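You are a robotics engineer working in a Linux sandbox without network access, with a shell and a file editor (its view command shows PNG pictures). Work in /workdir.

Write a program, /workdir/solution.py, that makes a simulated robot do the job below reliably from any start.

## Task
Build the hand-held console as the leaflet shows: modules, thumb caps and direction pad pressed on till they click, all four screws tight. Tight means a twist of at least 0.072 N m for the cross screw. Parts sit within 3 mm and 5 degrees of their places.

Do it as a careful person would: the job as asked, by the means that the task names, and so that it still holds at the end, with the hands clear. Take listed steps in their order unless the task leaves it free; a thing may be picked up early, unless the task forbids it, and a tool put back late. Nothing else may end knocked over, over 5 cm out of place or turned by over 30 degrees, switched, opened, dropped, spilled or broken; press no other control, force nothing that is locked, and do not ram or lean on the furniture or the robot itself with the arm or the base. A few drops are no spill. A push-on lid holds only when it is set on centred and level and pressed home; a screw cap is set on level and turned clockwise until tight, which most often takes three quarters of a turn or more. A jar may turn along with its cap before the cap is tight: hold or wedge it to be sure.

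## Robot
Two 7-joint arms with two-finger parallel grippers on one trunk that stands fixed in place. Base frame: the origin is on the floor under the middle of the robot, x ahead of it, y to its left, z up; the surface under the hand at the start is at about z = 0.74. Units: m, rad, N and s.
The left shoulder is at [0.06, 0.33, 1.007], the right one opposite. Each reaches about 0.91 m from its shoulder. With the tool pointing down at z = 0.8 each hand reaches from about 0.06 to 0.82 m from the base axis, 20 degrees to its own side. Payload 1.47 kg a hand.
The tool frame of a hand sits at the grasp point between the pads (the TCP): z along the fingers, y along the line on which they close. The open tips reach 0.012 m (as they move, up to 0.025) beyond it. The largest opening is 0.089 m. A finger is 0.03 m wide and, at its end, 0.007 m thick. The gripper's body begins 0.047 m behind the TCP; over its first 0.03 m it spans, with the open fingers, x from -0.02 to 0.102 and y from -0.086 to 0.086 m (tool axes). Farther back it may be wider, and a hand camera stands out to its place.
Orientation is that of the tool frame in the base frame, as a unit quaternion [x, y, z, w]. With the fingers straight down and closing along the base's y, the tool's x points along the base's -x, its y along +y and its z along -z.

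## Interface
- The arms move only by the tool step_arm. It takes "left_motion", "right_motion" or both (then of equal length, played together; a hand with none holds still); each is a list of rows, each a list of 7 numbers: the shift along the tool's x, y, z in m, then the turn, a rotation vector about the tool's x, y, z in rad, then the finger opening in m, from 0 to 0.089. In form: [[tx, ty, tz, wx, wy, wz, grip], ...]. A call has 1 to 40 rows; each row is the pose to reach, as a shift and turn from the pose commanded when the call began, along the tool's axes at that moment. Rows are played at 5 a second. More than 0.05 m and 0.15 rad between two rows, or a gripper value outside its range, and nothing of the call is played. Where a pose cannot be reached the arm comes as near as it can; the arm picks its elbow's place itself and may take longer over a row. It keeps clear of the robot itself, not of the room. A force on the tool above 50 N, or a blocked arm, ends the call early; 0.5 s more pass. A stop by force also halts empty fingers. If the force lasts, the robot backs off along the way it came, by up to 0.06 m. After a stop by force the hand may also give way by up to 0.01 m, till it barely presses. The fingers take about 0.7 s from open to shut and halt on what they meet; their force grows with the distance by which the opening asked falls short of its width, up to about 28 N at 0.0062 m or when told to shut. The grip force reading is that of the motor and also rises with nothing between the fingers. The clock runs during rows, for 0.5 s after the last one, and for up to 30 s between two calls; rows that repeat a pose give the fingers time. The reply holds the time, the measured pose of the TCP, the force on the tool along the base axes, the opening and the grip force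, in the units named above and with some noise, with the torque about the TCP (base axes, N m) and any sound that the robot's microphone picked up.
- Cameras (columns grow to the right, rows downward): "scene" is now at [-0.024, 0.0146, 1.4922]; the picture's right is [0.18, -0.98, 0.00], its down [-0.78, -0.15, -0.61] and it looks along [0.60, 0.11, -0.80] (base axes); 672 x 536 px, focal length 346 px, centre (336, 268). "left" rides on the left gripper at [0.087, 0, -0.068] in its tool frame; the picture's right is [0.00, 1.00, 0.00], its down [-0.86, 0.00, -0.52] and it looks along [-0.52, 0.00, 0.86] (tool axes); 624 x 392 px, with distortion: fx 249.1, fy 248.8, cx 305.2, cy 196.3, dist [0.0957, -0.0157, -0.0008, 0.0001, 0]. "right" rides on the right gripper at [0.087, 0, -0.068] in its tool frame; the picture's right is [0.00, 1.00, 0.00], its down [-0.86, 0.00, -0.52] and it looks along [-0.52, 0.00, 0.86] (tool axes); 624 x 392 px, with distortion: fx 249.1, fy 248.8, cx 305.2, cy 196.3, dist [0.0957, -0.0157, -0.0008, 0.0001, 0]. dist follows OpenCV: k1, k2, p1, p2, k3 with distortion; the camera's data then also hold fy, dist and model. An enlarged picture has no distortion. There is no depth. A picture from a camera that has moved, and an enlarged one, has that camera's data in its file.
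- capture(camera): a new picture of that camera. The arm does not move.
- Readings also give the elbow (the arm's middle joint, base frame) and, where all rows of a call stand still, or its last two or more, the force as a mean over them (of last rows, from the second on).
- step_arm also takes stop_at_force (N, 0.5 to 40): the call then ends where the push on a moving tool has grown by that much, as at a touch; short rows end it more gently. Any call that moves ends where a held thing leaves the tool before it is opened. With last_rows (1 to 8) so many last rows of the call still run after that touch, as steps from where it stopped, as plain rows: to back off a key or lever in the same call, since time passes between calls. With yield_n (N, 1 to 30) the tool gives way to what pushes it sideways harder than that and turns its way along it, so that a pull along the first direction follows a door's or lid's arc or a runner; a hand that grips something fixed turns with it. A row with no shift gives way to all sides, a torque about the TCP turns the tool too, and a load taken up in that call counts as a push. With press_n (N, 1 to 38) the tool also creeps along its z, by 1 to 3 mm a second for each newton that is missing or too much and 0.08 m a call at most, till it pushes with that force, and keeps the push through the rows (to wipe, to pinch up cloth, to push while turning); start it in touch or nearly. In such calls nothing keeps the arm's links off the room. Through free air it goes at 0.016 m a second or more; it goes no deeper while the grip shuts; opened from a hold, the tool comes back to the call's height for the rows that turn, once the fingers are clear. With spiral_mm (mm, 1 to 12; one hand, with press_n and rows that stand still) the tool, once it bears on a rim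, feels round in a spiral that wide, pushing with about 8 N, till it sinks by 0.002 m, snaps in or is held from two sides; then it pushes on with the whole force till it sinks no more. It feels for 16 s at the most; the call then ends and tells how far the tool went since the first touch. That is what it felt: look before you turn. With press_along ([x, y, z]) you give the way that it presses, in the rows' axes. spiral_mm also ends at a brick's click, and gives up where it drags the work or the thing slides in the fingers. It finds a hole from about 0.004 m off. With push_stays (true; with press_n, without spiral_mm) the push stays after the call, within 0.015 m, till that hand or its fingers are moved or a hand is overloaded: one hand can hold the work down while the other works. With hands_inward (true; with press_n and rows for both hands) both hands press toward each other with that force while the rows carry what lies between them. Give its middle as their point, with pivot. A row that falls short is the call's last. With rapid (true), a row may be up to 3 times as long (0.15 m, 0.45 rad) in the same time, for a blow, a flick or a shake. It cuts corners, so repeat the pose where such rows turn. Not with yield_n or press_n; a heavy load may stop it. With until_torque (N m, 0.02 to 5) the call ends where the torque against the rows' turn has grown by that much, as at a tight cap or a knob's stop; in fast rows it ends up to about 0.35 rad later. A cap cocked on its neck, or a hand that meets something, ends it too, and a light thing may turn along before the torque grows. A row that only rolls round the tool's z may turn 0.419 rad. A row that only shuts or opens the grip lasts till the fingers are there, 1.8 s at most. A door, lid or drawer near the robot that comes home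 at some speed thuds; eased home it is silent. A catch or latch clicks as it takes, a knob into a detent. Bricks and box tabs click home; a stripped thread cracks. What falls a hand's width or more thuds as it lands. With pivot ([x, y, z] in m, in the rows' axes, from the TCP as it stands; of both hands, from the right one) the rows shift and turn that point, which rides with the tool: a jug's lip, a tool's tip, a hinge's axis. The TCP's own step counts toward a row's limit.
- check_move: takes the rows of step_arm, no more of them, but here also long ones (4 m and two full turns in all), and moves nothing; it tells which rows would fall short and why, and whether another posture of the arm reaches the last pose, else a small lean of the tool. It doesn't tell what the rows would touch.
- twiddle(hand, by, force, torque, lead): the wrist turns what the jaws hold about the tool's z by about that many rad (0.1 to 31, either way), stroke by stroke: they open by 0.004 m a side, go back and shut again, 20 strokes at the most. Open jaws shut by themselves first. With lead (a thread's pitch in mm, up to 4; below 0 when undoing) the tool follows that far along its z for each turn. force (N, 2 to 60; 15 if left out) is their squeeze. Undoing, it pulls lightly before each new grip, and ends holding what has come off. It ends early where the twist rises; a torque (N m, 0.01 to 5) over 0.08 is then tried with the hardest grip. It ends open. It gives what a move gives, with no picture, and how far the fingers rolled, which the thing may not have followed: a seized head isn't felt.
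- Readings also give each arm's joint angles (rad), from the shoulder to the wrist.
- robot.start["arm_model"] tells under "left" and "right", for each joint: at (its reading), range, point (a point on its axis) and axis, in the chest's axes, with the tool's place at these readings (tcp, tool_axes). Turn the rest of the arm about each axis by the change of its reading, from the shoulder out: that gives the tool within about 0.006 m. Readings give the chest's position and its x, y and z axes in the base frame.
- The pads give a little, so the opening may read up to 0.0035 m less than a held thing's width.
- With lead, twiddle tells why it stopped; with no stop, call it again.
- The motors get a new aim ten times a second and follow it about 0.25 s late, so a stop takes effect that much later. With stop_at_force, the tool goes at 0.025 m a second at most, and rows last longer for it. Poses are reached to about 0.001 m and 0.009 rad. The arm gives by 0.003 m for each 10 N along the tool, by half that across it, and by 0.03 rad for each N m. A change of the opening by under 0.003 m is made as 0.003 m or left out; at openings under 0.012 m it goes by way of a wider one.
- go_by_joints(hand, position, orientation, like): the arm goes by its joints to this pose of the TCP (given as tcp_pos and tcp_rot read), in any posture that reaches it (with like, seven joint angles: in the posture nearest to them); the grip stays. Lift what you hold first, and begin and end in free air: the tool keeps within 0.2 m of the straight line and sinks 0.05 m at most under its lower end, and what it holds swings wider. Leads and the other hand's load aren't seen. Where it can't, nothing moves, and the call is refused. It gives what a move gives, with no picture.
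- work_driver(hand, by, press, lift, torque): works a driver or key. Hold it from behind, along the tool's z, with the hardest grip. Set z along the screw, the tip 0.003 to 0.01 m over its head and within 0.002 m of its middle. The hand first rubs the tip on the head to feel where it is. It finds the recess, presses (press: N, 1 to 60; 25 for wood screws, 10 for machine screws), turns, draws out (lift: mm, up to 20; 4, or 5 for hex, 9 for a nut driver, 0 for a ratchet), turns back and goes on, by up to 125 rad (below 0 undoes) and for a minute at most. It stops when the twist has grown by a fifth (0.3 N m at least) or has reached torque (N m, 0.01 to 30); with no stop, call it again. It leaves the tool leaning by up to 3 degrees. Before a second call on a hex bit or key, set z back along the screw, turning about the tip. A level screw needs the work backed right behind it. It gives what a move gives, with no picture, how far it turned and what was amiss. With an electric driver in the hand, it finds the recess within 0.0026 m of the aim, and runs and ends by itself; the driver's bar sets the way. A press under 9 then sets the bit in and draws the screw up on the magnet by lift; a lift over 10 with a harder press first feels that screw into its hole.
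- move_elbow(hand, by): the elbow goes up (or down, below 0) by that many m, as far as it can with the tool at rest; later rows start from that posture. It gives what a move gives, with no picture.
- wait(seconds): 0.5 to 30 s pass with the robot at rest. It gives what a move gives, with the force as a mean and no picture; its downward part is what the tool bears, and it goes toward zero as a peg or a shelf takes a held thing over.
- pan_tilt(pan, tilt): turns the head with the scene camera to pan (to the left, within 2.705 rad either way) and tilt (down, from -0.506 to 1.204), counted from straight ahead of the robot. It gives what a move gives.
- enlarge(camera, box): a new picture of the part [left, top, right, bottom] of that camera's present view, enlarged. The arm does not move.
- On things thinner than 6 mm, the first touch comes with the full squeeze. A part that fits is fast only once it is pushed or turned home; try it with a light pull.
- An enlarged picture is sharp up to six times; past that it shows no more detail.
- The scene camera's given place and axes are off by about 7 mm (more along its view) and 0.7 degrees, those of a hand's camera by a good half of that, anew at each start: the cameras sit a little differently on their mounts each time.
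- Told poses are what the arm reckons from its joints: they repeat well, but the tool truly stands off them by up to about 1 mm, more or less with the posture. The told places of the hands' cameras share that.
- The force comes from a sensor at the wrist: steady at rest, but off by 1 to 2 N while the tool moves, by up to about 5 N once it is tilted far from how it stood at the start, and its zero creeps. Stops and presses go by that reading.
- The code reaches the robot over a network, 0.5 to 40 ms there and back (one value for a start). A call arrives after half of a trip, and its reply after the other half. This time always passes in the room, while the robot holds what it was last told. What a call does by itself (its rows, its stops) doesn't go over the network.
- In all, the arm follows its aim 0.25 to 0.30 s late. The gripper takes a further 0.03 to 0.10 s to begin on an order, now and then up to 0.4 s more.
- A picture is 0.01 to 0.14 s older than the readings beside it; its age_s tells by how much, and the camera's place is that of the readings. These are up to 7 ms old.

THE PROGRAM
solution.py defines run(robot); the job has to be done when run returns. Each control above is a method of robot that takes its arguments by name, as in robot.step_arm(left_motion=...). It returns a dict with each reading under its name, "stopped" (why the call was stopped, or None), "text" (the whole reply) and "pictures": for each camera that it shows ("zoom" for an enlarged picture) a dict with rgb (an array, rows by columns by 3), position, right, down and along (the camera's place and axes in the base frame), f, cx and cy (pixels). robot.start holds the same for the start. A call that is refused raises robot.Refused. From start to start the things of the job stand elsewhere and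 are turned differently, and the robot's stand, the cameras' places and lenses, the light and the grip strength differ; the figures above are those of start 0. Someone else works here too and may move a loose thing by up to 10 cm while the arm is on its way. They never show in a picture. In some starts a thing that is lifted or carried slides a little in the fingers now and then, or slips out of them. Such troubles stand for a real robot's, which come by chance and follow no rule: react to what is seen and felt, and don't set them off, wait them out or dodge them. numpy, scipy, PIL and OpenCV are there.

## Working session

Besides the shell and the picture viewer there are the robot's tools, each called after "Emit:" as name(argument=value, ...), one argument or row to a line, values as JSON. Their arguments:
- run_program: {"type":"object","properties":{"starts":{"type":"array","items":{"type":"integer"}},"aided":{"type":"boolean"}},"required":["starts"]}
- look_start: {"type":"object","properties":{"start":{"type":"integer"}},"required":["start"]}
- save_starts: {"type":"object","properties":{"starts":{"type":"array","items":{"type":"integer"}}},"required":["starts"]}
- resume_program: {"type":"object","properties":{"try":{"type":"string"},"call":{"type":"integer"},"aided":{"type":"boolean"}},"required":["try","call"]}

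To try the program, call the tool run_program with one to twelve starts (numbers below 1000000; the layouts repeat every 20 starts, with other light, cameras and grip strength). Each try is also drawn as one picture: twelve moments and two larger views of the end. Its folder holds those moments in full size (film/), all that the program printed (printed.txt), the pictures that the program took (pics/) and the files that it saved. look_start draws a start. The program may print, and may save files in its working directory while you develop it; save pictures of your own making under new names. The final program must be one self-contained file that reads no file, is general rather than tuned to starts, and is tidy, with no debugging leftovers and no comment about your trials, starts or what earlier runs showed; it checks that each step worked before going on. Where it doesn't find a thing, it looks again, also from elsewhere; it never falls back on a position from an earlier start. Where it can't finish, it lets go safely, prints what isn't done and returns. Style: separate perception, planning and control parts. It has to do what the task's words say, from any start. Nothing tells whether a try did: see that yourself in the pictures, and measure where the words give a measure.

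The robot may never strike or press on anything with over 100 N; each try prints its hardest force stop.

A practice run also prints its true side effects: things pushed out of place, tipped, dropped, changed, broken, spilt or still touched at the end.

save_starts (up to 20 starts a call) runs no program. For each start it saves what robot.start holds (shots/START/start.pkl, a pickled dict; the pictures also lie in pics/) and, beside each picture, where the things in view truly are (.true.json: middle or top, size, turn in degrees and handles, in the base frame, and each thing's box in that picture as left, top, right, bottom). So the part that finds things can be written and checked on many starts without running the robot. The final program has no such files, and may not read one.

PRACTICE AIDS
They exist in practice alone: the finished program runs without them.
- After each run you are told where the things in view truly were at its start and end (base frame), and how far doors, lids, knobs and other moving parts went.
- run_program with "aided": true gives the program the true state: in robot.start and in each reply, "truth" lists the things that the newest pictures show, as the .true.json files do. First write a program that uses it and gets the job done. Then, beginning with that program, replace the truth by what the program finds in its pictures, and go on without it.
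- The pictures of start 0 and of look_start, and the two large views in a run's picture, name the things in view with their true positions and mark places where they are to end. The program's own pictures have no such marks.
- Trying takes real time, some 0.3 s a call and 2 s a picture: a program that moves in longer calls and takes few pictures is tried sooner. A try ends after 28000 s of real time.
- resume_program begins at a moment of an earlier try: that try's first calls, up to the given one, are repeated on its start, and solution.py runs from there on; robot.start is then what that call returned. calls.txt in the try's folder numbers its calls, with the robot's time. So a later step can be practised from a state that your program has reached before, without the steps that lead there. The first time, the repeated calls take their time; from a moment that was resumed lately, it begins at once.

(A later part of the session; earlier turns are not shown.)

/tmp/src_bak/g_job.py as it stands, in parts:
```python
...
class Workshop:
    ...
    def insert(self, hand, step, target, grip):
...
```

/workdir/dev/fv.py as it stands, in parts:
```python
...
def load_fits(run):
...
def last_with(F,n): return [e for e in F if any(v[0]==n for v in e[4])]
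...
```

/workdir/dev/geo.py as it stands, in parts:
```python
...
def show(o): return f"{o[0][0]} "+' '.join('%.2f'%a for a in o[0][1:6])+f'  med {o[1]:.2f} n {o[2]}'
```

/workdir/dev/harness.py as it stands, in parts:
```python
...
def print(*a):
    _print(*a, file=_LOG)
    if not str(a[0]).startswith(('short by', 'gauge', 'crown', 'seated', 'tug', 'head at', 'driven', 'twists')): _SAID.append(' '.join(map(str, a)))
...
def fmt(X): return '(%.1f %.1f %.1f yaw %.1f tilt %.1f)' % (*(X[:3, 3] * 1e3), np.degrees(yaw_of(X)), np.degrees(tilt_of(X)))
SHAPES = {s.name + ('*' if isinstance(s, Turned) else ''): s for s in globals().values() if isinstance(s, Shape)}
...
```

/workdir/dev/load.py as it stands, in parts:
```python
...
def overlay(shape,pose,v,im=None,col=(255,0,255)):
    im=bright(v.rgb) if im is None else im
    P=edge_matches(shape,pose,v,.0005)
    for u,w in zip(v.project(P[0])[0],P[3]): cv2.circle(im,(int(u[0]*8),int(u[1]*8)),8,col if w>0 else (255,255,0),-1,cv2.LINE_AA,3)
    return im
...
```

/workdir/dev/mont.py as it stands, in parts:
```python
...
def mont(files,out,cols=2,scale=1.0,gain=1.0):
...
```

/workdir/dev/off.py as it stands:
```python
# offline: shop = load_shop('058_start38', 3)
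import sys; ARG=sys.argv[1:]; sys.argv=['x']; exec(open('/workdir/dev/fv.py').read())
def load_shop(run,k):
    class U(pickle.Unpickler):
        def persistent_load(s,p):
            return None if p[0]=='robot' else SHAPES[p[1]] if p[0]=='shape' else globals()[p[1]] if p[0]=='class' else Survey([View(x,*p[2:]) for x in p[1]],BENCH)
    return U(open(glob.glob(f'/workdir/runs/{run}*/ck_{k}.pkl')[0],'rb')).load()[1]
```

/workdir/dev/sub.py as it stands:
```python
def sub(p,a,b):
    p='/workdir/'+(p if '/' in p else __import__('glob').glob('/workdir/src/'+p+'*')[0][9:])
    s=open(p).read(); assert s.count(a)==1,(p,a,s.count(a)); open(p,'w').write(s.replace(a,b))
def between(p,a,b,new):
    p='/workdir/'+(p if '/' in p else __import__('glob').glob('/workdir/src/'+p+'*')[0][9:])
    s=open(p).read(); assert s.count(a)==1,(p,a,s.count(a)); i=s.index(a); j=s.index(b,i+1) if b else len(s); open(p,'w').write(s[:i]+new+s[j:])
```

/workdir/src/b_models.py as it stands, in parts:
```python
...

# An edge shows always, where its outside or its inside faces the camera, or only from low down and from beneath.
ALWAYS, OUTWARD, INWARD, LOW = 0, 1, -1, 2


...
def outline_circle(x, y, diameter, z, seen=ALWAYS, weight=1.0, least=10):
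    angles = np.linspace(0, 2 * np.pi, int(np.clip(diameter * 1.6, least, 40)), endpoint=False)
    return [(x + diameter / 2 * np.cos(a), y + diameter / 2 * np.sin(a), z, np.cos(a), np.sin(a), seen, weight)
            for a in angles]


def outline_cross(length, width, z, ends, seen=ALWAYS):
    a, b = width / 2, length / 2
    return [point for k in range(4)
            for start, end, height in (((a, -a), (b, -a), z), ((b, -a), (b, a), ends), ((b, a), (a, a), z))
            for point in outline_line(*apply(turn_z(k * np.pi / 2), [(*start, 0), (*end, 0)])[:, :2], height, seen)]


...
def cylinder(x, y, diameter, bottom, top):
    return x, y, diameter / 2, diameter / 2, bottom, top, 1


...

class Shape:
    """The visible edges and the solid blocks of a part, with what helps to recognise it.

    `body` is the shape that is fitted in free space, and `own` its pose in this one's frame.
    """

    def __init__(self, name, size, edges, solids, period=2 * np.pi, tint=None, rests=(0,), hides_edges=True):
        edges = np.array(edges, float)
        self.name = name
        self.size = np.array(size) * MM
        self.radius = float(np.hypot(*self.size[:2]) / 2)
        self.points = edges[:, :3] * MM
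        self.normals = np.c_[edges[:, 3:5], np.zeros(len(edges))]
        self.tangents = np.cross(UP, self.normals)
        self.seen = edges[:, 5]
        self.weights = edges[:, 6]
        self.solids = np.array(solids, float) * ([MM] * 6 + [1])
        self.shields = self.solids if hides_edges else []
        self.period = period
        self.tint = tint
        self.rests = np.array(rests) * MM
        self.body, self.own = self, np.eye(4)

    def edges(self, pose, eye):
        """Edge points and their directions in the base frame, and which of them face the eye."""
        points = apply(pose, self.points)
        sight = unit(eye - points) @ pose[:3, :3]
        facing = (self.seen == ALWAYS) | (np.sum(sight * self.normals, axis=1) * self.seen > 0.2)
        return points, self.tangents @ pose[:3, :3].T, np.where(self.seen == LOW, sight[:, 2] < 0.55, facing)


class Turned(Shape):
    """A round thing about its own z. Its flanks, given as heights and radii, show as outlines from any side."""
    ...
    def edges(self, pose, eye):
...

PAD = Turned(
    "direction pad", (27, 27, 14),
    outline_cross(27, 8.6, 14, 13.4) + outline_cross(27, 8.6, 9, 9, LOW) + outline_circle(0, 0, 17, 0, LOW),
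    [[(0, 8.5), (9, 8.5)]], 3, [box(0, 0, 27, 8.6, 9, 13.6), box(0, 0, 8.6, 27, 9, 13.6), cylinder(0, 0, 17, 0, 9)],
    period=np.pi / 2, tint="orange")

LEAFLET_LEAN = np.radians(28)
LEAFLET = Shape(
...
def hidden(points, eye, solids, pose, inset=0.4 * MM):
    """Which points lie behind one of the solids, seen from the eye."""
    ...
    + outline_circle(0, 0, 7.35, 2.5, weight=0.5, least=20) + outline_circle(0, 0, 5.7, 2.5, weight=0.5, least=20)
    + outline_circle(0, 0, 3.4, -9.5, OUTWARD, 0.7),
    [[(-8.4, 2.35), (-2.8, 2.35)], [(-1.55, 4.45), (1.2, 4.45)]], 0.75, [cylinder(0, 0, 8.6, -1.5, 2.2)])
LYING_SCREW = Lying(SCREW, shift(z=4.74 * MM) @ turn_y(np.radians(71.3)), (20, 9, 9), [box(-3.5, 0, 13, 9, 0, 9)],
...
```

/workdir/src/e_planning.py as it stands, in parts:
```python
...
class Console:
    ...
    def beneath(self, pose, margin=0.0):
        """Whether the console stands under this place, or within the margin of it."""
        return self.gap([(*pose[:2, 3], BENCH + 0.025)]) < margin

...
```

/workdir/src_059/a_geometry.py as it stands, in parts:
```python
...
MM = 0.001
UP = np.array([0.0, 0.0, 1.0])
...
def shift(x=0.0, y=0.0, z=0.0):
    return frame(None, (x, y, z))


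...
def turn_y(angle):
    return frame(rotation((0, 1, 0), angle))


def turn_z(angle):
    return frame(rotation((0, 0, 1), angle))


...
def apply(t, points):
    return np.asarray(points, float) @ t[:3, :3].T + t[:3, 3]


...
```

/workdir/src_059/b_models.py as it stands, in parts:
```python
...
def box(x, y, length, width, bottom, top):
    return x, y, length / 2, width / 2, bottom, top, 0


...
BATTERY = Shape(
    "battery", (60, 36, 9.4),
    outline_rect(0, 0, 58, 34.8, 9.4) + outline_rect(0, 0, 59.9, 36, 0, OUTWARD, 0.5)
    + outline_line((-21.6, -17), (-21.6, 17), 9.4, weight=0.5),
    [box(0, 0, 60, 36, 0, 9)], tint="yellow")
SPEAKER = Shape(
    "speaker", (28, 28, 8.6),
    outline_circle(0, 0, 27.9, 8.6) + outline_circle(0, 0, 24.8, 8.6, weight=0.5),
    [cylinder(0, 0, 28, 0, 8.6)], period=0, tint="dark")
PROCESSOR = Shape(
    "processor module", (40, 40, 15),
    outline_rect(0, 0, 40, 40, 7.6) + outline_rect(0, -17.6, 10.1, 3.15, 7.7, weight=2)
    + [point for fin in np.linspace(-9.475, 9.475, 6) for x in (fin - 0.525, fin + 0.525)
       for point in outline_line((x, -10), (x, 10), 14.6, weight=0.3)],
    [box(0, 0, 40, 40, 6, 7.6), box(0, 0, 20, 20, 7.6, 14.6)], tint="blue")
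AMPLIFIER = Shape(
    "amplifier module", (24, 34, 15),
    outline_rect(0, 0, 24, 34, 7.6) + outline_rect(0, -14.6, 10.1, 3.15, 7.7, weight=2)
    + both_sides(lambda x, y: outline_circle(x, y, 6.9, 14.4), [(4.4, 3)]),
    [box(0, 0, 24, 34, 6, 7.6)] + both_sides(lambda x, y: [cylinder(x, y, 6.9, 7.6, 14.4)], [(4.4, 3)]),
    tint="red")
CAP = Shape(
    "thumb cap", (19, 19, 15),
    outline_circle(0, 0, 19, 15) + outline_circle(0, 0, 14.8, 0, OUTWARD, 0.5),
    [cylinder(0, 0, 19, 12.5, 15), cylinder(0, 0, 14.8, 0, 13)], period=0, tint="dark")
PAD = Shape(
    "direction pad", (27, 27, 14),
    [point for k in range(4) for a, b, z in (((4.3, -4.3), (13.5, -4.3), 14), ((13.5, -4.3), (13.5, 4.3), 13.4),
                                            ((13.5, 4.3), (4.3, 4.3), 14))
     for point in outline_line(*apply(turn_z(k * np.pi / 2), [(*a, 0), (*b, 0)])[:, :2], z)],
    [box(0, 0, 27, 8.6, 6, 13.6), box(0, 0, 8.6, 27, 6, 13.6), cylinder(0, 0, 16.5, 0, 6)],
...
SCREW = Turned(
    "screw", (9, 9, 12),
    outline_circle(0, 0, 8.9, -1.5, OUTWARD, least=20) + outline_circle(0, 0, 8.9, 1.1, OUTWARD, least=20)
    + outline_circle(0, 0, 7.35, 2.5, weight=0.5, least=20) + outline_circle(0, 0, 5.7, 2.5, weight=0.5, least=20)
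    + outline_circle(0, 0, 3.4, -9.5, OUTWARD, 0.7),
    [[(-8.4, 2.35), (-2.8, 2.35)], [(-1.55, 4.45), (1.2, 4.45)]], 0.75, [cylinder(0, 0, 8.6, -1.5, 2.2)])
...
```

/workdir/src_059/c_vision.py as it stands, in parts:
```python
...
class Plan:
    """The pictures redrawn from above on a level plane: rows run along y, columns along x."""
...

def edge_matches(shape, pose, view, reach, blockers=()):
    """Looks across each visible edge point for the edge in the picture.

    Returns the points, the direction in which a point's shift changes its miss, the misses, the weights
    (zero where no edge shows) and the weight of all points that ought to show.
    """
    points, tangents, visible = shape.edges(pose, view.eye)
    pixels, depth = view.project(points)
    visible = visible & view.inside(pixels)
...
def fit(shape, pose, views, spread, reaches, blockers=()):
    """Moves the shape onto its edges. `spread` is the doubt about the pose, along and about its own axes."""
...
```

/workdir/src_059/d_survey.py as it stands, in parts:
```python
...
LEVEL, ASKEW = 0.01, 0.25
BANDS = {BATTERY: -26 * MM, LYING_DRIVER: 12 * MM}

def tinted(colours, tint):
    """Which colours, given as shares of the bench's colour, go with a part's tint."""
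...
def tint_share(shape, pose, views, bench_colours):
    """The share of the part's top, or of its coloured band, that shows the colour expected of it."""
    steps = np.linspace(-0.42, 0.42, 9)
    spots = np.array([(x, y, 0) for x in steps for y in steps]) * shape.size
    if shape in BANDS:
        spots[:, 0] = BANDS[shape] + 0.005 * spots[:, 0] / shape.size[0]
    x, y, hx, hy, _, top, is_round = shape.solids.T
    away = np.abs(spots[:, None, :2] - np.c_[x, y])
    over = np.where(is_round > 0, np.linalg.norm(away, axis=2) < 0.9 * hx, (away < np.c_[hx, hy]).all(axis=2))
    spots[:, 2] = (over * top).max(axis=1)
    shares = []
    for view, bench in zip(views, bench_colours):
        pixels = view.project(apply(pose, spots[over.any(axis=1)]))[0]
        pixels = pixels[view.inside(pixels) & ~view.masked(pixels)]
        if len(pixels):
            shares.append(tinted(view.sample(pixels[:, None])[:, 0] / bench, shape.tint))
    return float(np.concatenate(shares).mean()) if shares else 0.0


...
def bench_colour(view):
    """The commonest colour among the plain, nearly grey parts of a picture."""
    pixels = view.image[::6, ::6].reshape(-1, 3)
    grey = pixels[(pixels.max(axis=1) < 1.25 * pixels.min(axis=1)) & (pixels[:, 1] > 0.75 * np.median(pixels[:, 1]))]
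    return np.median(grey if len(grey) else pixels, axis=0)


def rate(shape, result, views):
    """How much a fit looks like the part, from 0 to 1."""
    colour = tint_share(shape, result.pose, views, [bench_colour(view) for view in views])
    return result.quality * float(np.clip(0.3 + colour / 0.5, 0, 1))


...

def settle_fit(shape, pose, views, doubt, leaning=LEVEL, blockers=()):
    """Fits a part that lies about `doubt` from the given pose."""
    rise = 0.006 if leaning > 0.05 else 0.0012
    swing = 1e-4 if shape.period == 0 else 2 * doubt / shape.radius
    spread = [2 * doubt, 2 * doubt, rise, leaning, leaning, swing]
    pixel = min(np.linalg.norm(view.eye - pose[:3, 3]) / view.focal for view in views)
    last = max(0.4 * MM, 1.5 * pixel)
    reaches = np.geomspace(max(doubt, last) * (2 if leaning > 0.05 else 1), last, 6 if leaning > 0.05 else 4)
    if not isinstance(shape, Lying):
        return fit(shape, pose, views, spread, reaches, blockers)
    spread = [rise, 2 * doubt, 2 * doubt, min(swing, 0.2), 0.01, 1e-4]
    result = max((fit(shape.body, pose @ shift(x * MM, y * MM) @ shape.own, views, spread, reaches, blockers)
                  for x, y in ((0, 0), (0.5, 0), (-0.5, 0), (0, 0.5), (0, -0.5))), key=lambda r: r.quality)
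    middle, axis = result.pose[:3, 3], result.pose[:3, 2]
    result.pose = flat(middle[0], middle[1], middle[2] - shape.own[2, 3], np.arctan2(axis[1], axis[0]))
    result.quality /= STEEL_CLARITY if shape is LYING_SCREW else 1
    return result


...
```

View /workdir/pics/m.png

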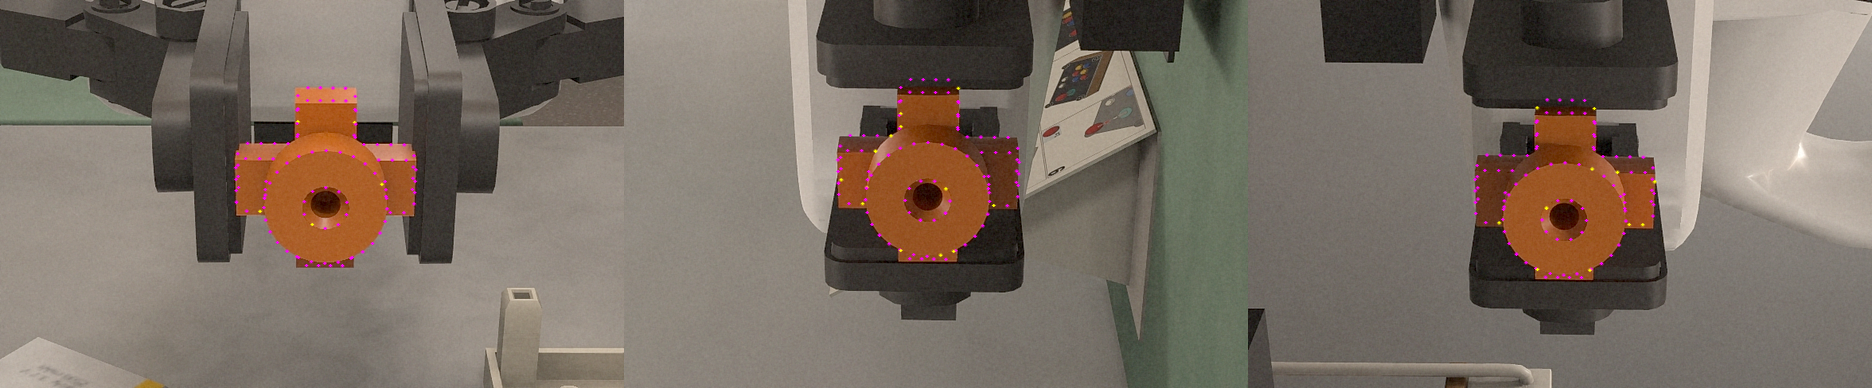

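```bash
cd /workdir && python3 - <<'E'
import sys; sys.path.insert(0,'/workdir/dev')
from sub import *
between('b_','PAD = Turned(','LEAFLET_LEAN = ','''PAD = Turned(
    "direction pad", (27, 27, 14),
    outline_cross(27, 8.6, 14, 13.4) + outline_cross(27, 8.6, 7, 7, LOW) + outline_circle(0, 0, 17.5, 0, LOW),
    [[(0, 8.75), (7, 8.75)]], 3.5, [box(0, 0, 27, 8.6, 7, 13.6), box(0, 0, 8.6, 27, 7, 13.6), cylinder(0, 0, 17.5, 0, 7)],
    period=np.pi / 2, tint="orange")

''')
sub('b_','''# An edge shows always, where its outside or its inside faces the camera, or only from low down and from beneath.
ALWAYS, OUTWARD, INWARD, LOW = 0, 1, -1, 2
''','''# An edge shows always, where its outside or its inside faces the camera, from low down on, or only from beneath.
ALWAYS, OUTWARD, INWARD, LOW, BENEATH = 0, 1, -1, 2, 3
''')
sub('b_','''        facing = (self.seen == ALWAYS) | (np.sum(sight * self.normals, axis=1) * self.seen > 0.2)
        return points, self.tangents @ pose[:3, :3].T, np.where(self.seen == LOW, sight[:, 2] < 0.55, facing)
''','''        visible = np.select([self.seen == ALWAYS, self.seen == LOW, self.seen == BENEATH],
                            [True, sight[:, 2] < 0.55, sight[:, 2] < -0.7],
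                            np.sum(sight * self.normals, axis=1) * self.seen > 0.2)
        return points, self.tangents @ pose[:3, :3].T, visible
''')
sub('b_','''    + outline_circle(0, 0, 3.4, -9.5, OUTWARD, 0.7),
    [[(-8.4, 2.35), (-2.8, 2.35)], [(-1.55, 4.45), (1.2, 4.45)]], 0.75, [cylinder(0, 0, 8.6, -1.5, 2.2)])''',
'''    + outline_circle(0, 0, 3.4, -9.5, OUTWARD, 0.7) + outline_circle(0, 0, 3.4, -9.5, BENEATH, least=14)
    + outline_circle(0, 0, 8.9, -1.5, BENEATH, least=30),
    [[(-8.4, 2.35), (-2.8, 2.35)], [(-1.55, 4.45), (1.2, 4.45)]], 0.75,
    [cylinder(0, 0, 8.8, -1.5, 2.2), cylinder(0, 0, 4.7, -9, -1.5)], tint="metal")''')
sub('b_','''class Shape:
''','''def walls_of(solids, spacing):
    """Points on the upright faces of the solids."""
    points = []
    for x, y, hx, hy, bottom, top, is_round in solids:
        if is_round:
            rim = [(hx * np.cos(a), hx * np.sin(a)) for a in np.arange(48) * np.pi / 24]
        else:
            xs, ys = (np.linspace(-half, half, int(2 * half / spacing) + 2) for half in (hx, hy))
            rim = [*itertools.product(xs, (-hy, hy)), *itertools.product((-hx, hx), ys)]
        points += [(x + u, y + v, z) for u, v in rim for z in np.linspace(bottom, top, int((top - bottom) / spacing) + 2)]
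    return np.array(points)


class Shape:
''')
sub('b_','''        self.shields = self.solids if''','''        self.walls = walls_of(self.solids, max(1.5 * MM, self.radius / 15))
        self.middle = (self.walls.min(axis=0) + self.walls.max(axis=0)) / 2
        self.shields = self.solids if''')
sub('c_','''def edge_matches(''','''class Relief:
    """A box of space seen from several places: how well each cell agrees with an edge in each of twelve directions."""

    def __init__(self, looks, low, high, step):
        self.low, self.steps = low, np.array([step, step, 3 * step])
        field = np.array([np.mean([Plan(views, low[:2], high[:2], z, step).directions() for views in looks], axis=0)
                          for z in np.arange(low[2], high[2], 3 * step)])
        self.agreement = [(field * np.exp(-1j * k * np.pi / 6)).real.astype(np.float32) for k in range(12)]

    def scores(self, points, tangents, counts):
        """The mean agreement of the edge points, shifted by each number of cells up to the counts along x, y and z."""
        cells = np.round((points - self.low) / self.steps).astype(int)
        directions = np.round(np.arctan2(tangents[:, 0], -tangents[:, 1]) * 12 / np.pi).astype(int) % 12
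        total = np.zeros(counts[::-1], np.float32)
        for (i, j, k), direction in zip(cells.tolist(), directions.tolist()):
            total += self.agreement[direction][k:k + counts[2], j:j + counts[1], i:i + counts[0]]
        return total / len(points)


def attitudes(shape, most_tilt):
    """The part, with its middle at the origin, tipped in all ways up to the given tilt."""
    for tilt in np.arange(0, most_tilt + 0.01, np.pi / 12):
        count = max(1, round(shape.period * np.sin(tilt) / 0.28))
        for k in range(count):
            yield turn_y(tilt) @ turn_z(shape.period * k / count) @ shift(*-shape.middle)


def seen_from_above(shape, pose, count):
    """A number of the edge points that show from above, their directions, and the weight of all that show."""
    points, tangents, visible = shape.edges(pose, UP)
    visible &= np.abs(tangents[:, 2]) < 0.85
    if len(shape.shields):
        visible &= ~hidden(points, UP, shape.shields, pose)
    weights = np.cumsum(shape.weights * visible)
    chosen = np.searchsorted(weights, (np.arange(count) + 0.5) / count * weights[-1])
    return points[chosen], tangents[chosen], weights[-1]


def search_tumbled(shape, looks, places, floor, height, most_tilt):
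    """For each way in which the part may be turned, the pose that agrees best with the pictures; the best first.

    Its middle is over a valid cell of the plan `places`, and it lies up to `height` over the floor.
    """
    step, margin = places.step, 1.1 * shape.radius + 0.5 * shape.size[2]
    counts = (*places.valid.shape[::-1], int(height / (3 * step)) + 2)
    relief = Relief(looks, np.r_[places.low - margin, floor - 3 * step],
                    np.r_[places.points[-1, -1, :2] + margin, floor + height + 2 * margin + 9 * step], step)
    found = []
    for attitude in attitudes(shape, most_tilt):
        points, tangents, amount = seen_from_above(shape, attitude, 48)
        corner = shift(*places.low, floor - apply(attitude, shape.walls)[:, 2].min())
        for yaw in np.linspace(0, 2 * np.pi, int(np.pi * shape.radius / step), endpoint=False):
            turned = corner @ turn_z(yaw)
            scores = relief.scores(apply(turned, points), tangents @ turned[:3, :3].T, counts) * places.valid
            best = np.unravel_index(np.argmax(scores), scores.shape)
            found.append((scores[best] * amount ** 0.25, shift(*best[::-1] * relief.steps) @ turned @ attitude))
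    return [pose for _, pose in sorted(found, key=lambda entry: -entry[0])]


def edge_matches(''')
sub('d_','''    shares = []
    for view, bench in zip(views, bench_colours):''','''    shares, tint = [], "metal" if shape in STEEL_BACKED and pose[2, 2] < 0.2 else shape.tint
    for view, bench in zip(views, bench_colours):''')
sub('d_','/ bench, shape.tint))','/ bench, tint))')
sub('d_','''BANDS = {''','''STEEL_BACKED = (SPEAKER, BATTERY, SCREW)
BANDS = {''')
sub('d_','''def settle_fit(''','''def alike(shape, a, b):
    """Whether two poses of a part are much the same."""
    turn = a[:3, 2] @ b[:3, 2] if shape.period == 0 else (np.trace(a[:3, :3].T @ b[:3, :3]) - 1) / 2
    return turn > 0.94 and np.linalg.norm(apply(a, shape.middle) - apply(b, shape.middle)) < 0.35 * shape.radius


def recognise_tumbled(shape, looks, low, high, floor, possible):
    """Rated fits of a part that may lie any way up, on the floor or on something, in a `possible` pose; the best first."""
    views, small = sum(looks, []), shape.radius < 0.04
    step = shape.radius / (14 if small else 30)
    places = Plan(views, low, high, floor + 0.015, step)
    if shape not in STEEL_BACKED:
        tint = tinted(places.image / np.median([bench_colour(view) for view in views], axis=0), shape.tint)
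        places.valid &= cv2.blur(tint.astype(np.float32), (int(shape.radius / step),) * 2) > 0.15
    starts = []
    for pose in search_tumbled(shape, looks, places, floor, 0.045, np.pi if small else 0.55) if places.valid.any() else []:
        if not any(alike(shape, pose, start) for start in starts) and possible(pose, 3 * step):
            starts.append(pose)
            if len(starts) == 30:
                break
    fits = [free_fit(shape, start, views, 1.5 * step) for start in starts]
    rated = [(rate(shape, result, views), result) for result in fits if possible(result.pose, 1.5 * MM)]
    return sorted(rated, key=lambda entry: -entry[0])


def free_fit(shape, pose, views, doubt, leaning=0.25, blockers=()):
    """Fits a part that is about `doubt` from the given pose in any direction."""
    spread = [2 * doubt] * 3 + [leaning, leaning, 1e-4 if shape.period == 0 else leaning]
    pixel = min(np.linalg.norm(view.eye - pose[:3, 3]) / view.focal for view in views)
    return fit(shape, pose, views, spread, np.geomspace(doubt + pixel, max(0.4 * MM, 1.5 * pixel), 7), blockers)


def settle_fit(''')
E
cat > dev/tum.py <<'E'
# tum.py RUN name cx cy doubt n1,n2 n3,n4 ...
exec(open('/workdir/dev/off.py').read())
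SHAPES.update({s.name: s for s in (SPEAKER,CAP,PAD)})
def views_n(F,views,ns):
    out=[]
    for n in ns:
        e=last_with(F,n)[-1]; out+=[v for v in views(e) if v.n==n][:1]
    return out
def test(run,sh,c,doubt,looks,floor=0.7395):
    F,views=load_fits(run); looks=[views_n(F,views,l) for l in looks]
    t=time.time(); c=np.array(c)
    R=recognise_tumbled(sh,looks,c-doubt,c+doubt,floor,lambda p,tol: True)
    print(run,sh.name,'%.1fs'%(time.time()-t))
    for r,f in R[:4]: print('  ',round(r,2),round(f.quality,2),round(f.support),fmt(f.pose))
    return [overlay(sh,R[0][1].pose,l[0]) for l in looks]
if __name__=='__main__':
    ims=test('059_start25',PROCESSOR,(.5028,.0627),.035,[[388,389],[391,392]])
    ims+=test('059_start46',AMPLIFIER,(.366,.1354),.06,[[449,450],[452,453]])
    ims+=test('059_start40',SCREW,(.458,-.071),.008,[[568,569],[571,572]])
    mont(ims,'/workdir/pics/m.png',3,.8)
E
python3 dev/tum.py; grep -n "inspect speaker\|recognise speaker" runs/058_start20/log.txt | head -12
```

```text
059_start25 processor module 4.5s
   0.57 0.57 248 (509.8 68.5 776.5 yaw -126.8 tilt 140.7)
   0.57 0.57 248 (509.8 68.5 776.5 yaw 53.2 tilt 140.7)
   0.54 0.54 201 (509.8 68.5 776.4 yaw -36.3 tilt 140.7)
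   0.43 0.43 209 (496.2 45.7 764.2 yaw -35.8 tilt 90.7)
059_start46 amplifier module 9.8s
   0.58 0.58 141 (425.3 135.8 745.6 yaw 100.6 tilt 10.7)
   0.53 0.53 153 (421.8 136.1 759.6 yaw -78.9 tilt 166.3)
   0.53 0.53 151 (421.9 136.2 759.6 yaw 101.1 tilt 166.3)
   0.52 0.52 149 (421.8 136.0 759.8 yaw 101.6 tilt 166.6)
059_start40 screw 1.9s
   1.0 1.0 132 (458.2 -71.6 741.1 yaw -20.9 tilt 179.6)
   0.65 0.65 91 (457.4 -71.6 745.3 yaw 21.0 tilt 175.5)
   0.58 0.58 86 (458.1 -71.3 743.7 yaw -96.3 tilt 163.7)
   0.57 0.57 81 (456.3 -71.8 750.2 yaw 46.0 tilt 169.1)
108:> inspect speaker (463.0 -313.0 739.8 yaw 0.0 tilt 0.2)  [224s]
111:    recognise speaker [100, 101] (461.3 -309.9 738.8 yaw -0.0 tilt 0.0) q1.00 s102 rating 1.00 moved 
158:> inspect speaker (669.3 -202.8 739.9 yaw 0.0 tilt 0.2)  [254s]
160:    recognise speaker [137, 138] (665.4 -199.8 738.9 yaw 0.0 tilt 0.0) q0.95 s96 rating 0.95 moved 
206:> inspect speaker (510.9 27.2 740.0 yaw -9.5 tilt 0.0)  [287s]
208:    recognise speaker [180, 181] (538.8 48.2 739.9 yaw -0.0 tilt 0.0) q0.51 s45 rating 0.16 moved 
209:> inspect speaker (510.9 27.2 740.0 yaw -9.5 tilt 0.0)  [289s]
212:    recognise speaker [183, 184, 186, 187] (537.8 47.3 749.8 yaw -0.1 tilt 6.8) q0.41 s95 rating 0.19 moved 
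214:> inspect speaker (572.9 107.7 740.2 yaw -92.0 tilt 0.5)  [295s]
217:    recognise speaker [189, 190, 192, 193] (544.7 160.0 749.2 yaw -1.0 tilt 12.8) q0.60 s72 rating 0.60 moved 
219:> inspect speaker (575.6 185.6 740.8 yaw -92.0 tilt 0.5)  [305s]
222:    recognise speaker [196, 197, 199, 200] (545.0 166.8 745.7 yaw -0.0 tilt 3.4) q0.67 s104 rating 0.67 moved 
```

View /workdir/pics/m.png

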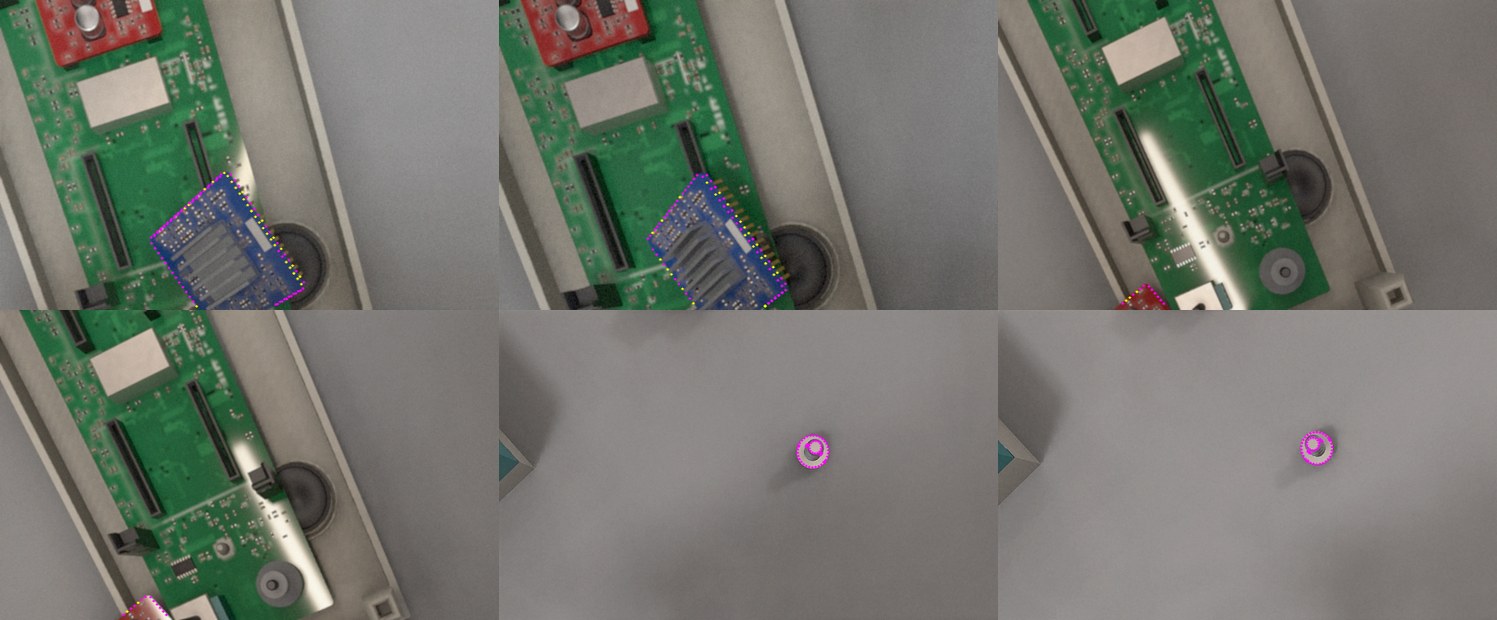

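```bash
cd /workdir && ls && wc -l src/*.py
```

```text
__pycache__
dev
lg
ln
mk
pics
runs
shots
sm
solution.py
src
src_058
src_059
start0
    99 src/a_geometry.py
   311 src/b_models.py
   314 src/c_vision.py
   376 src/d_survey.py
   492 src/e_planning.py
   349 src/f_control.py
   749 src/g_job.py
  2690 total
```

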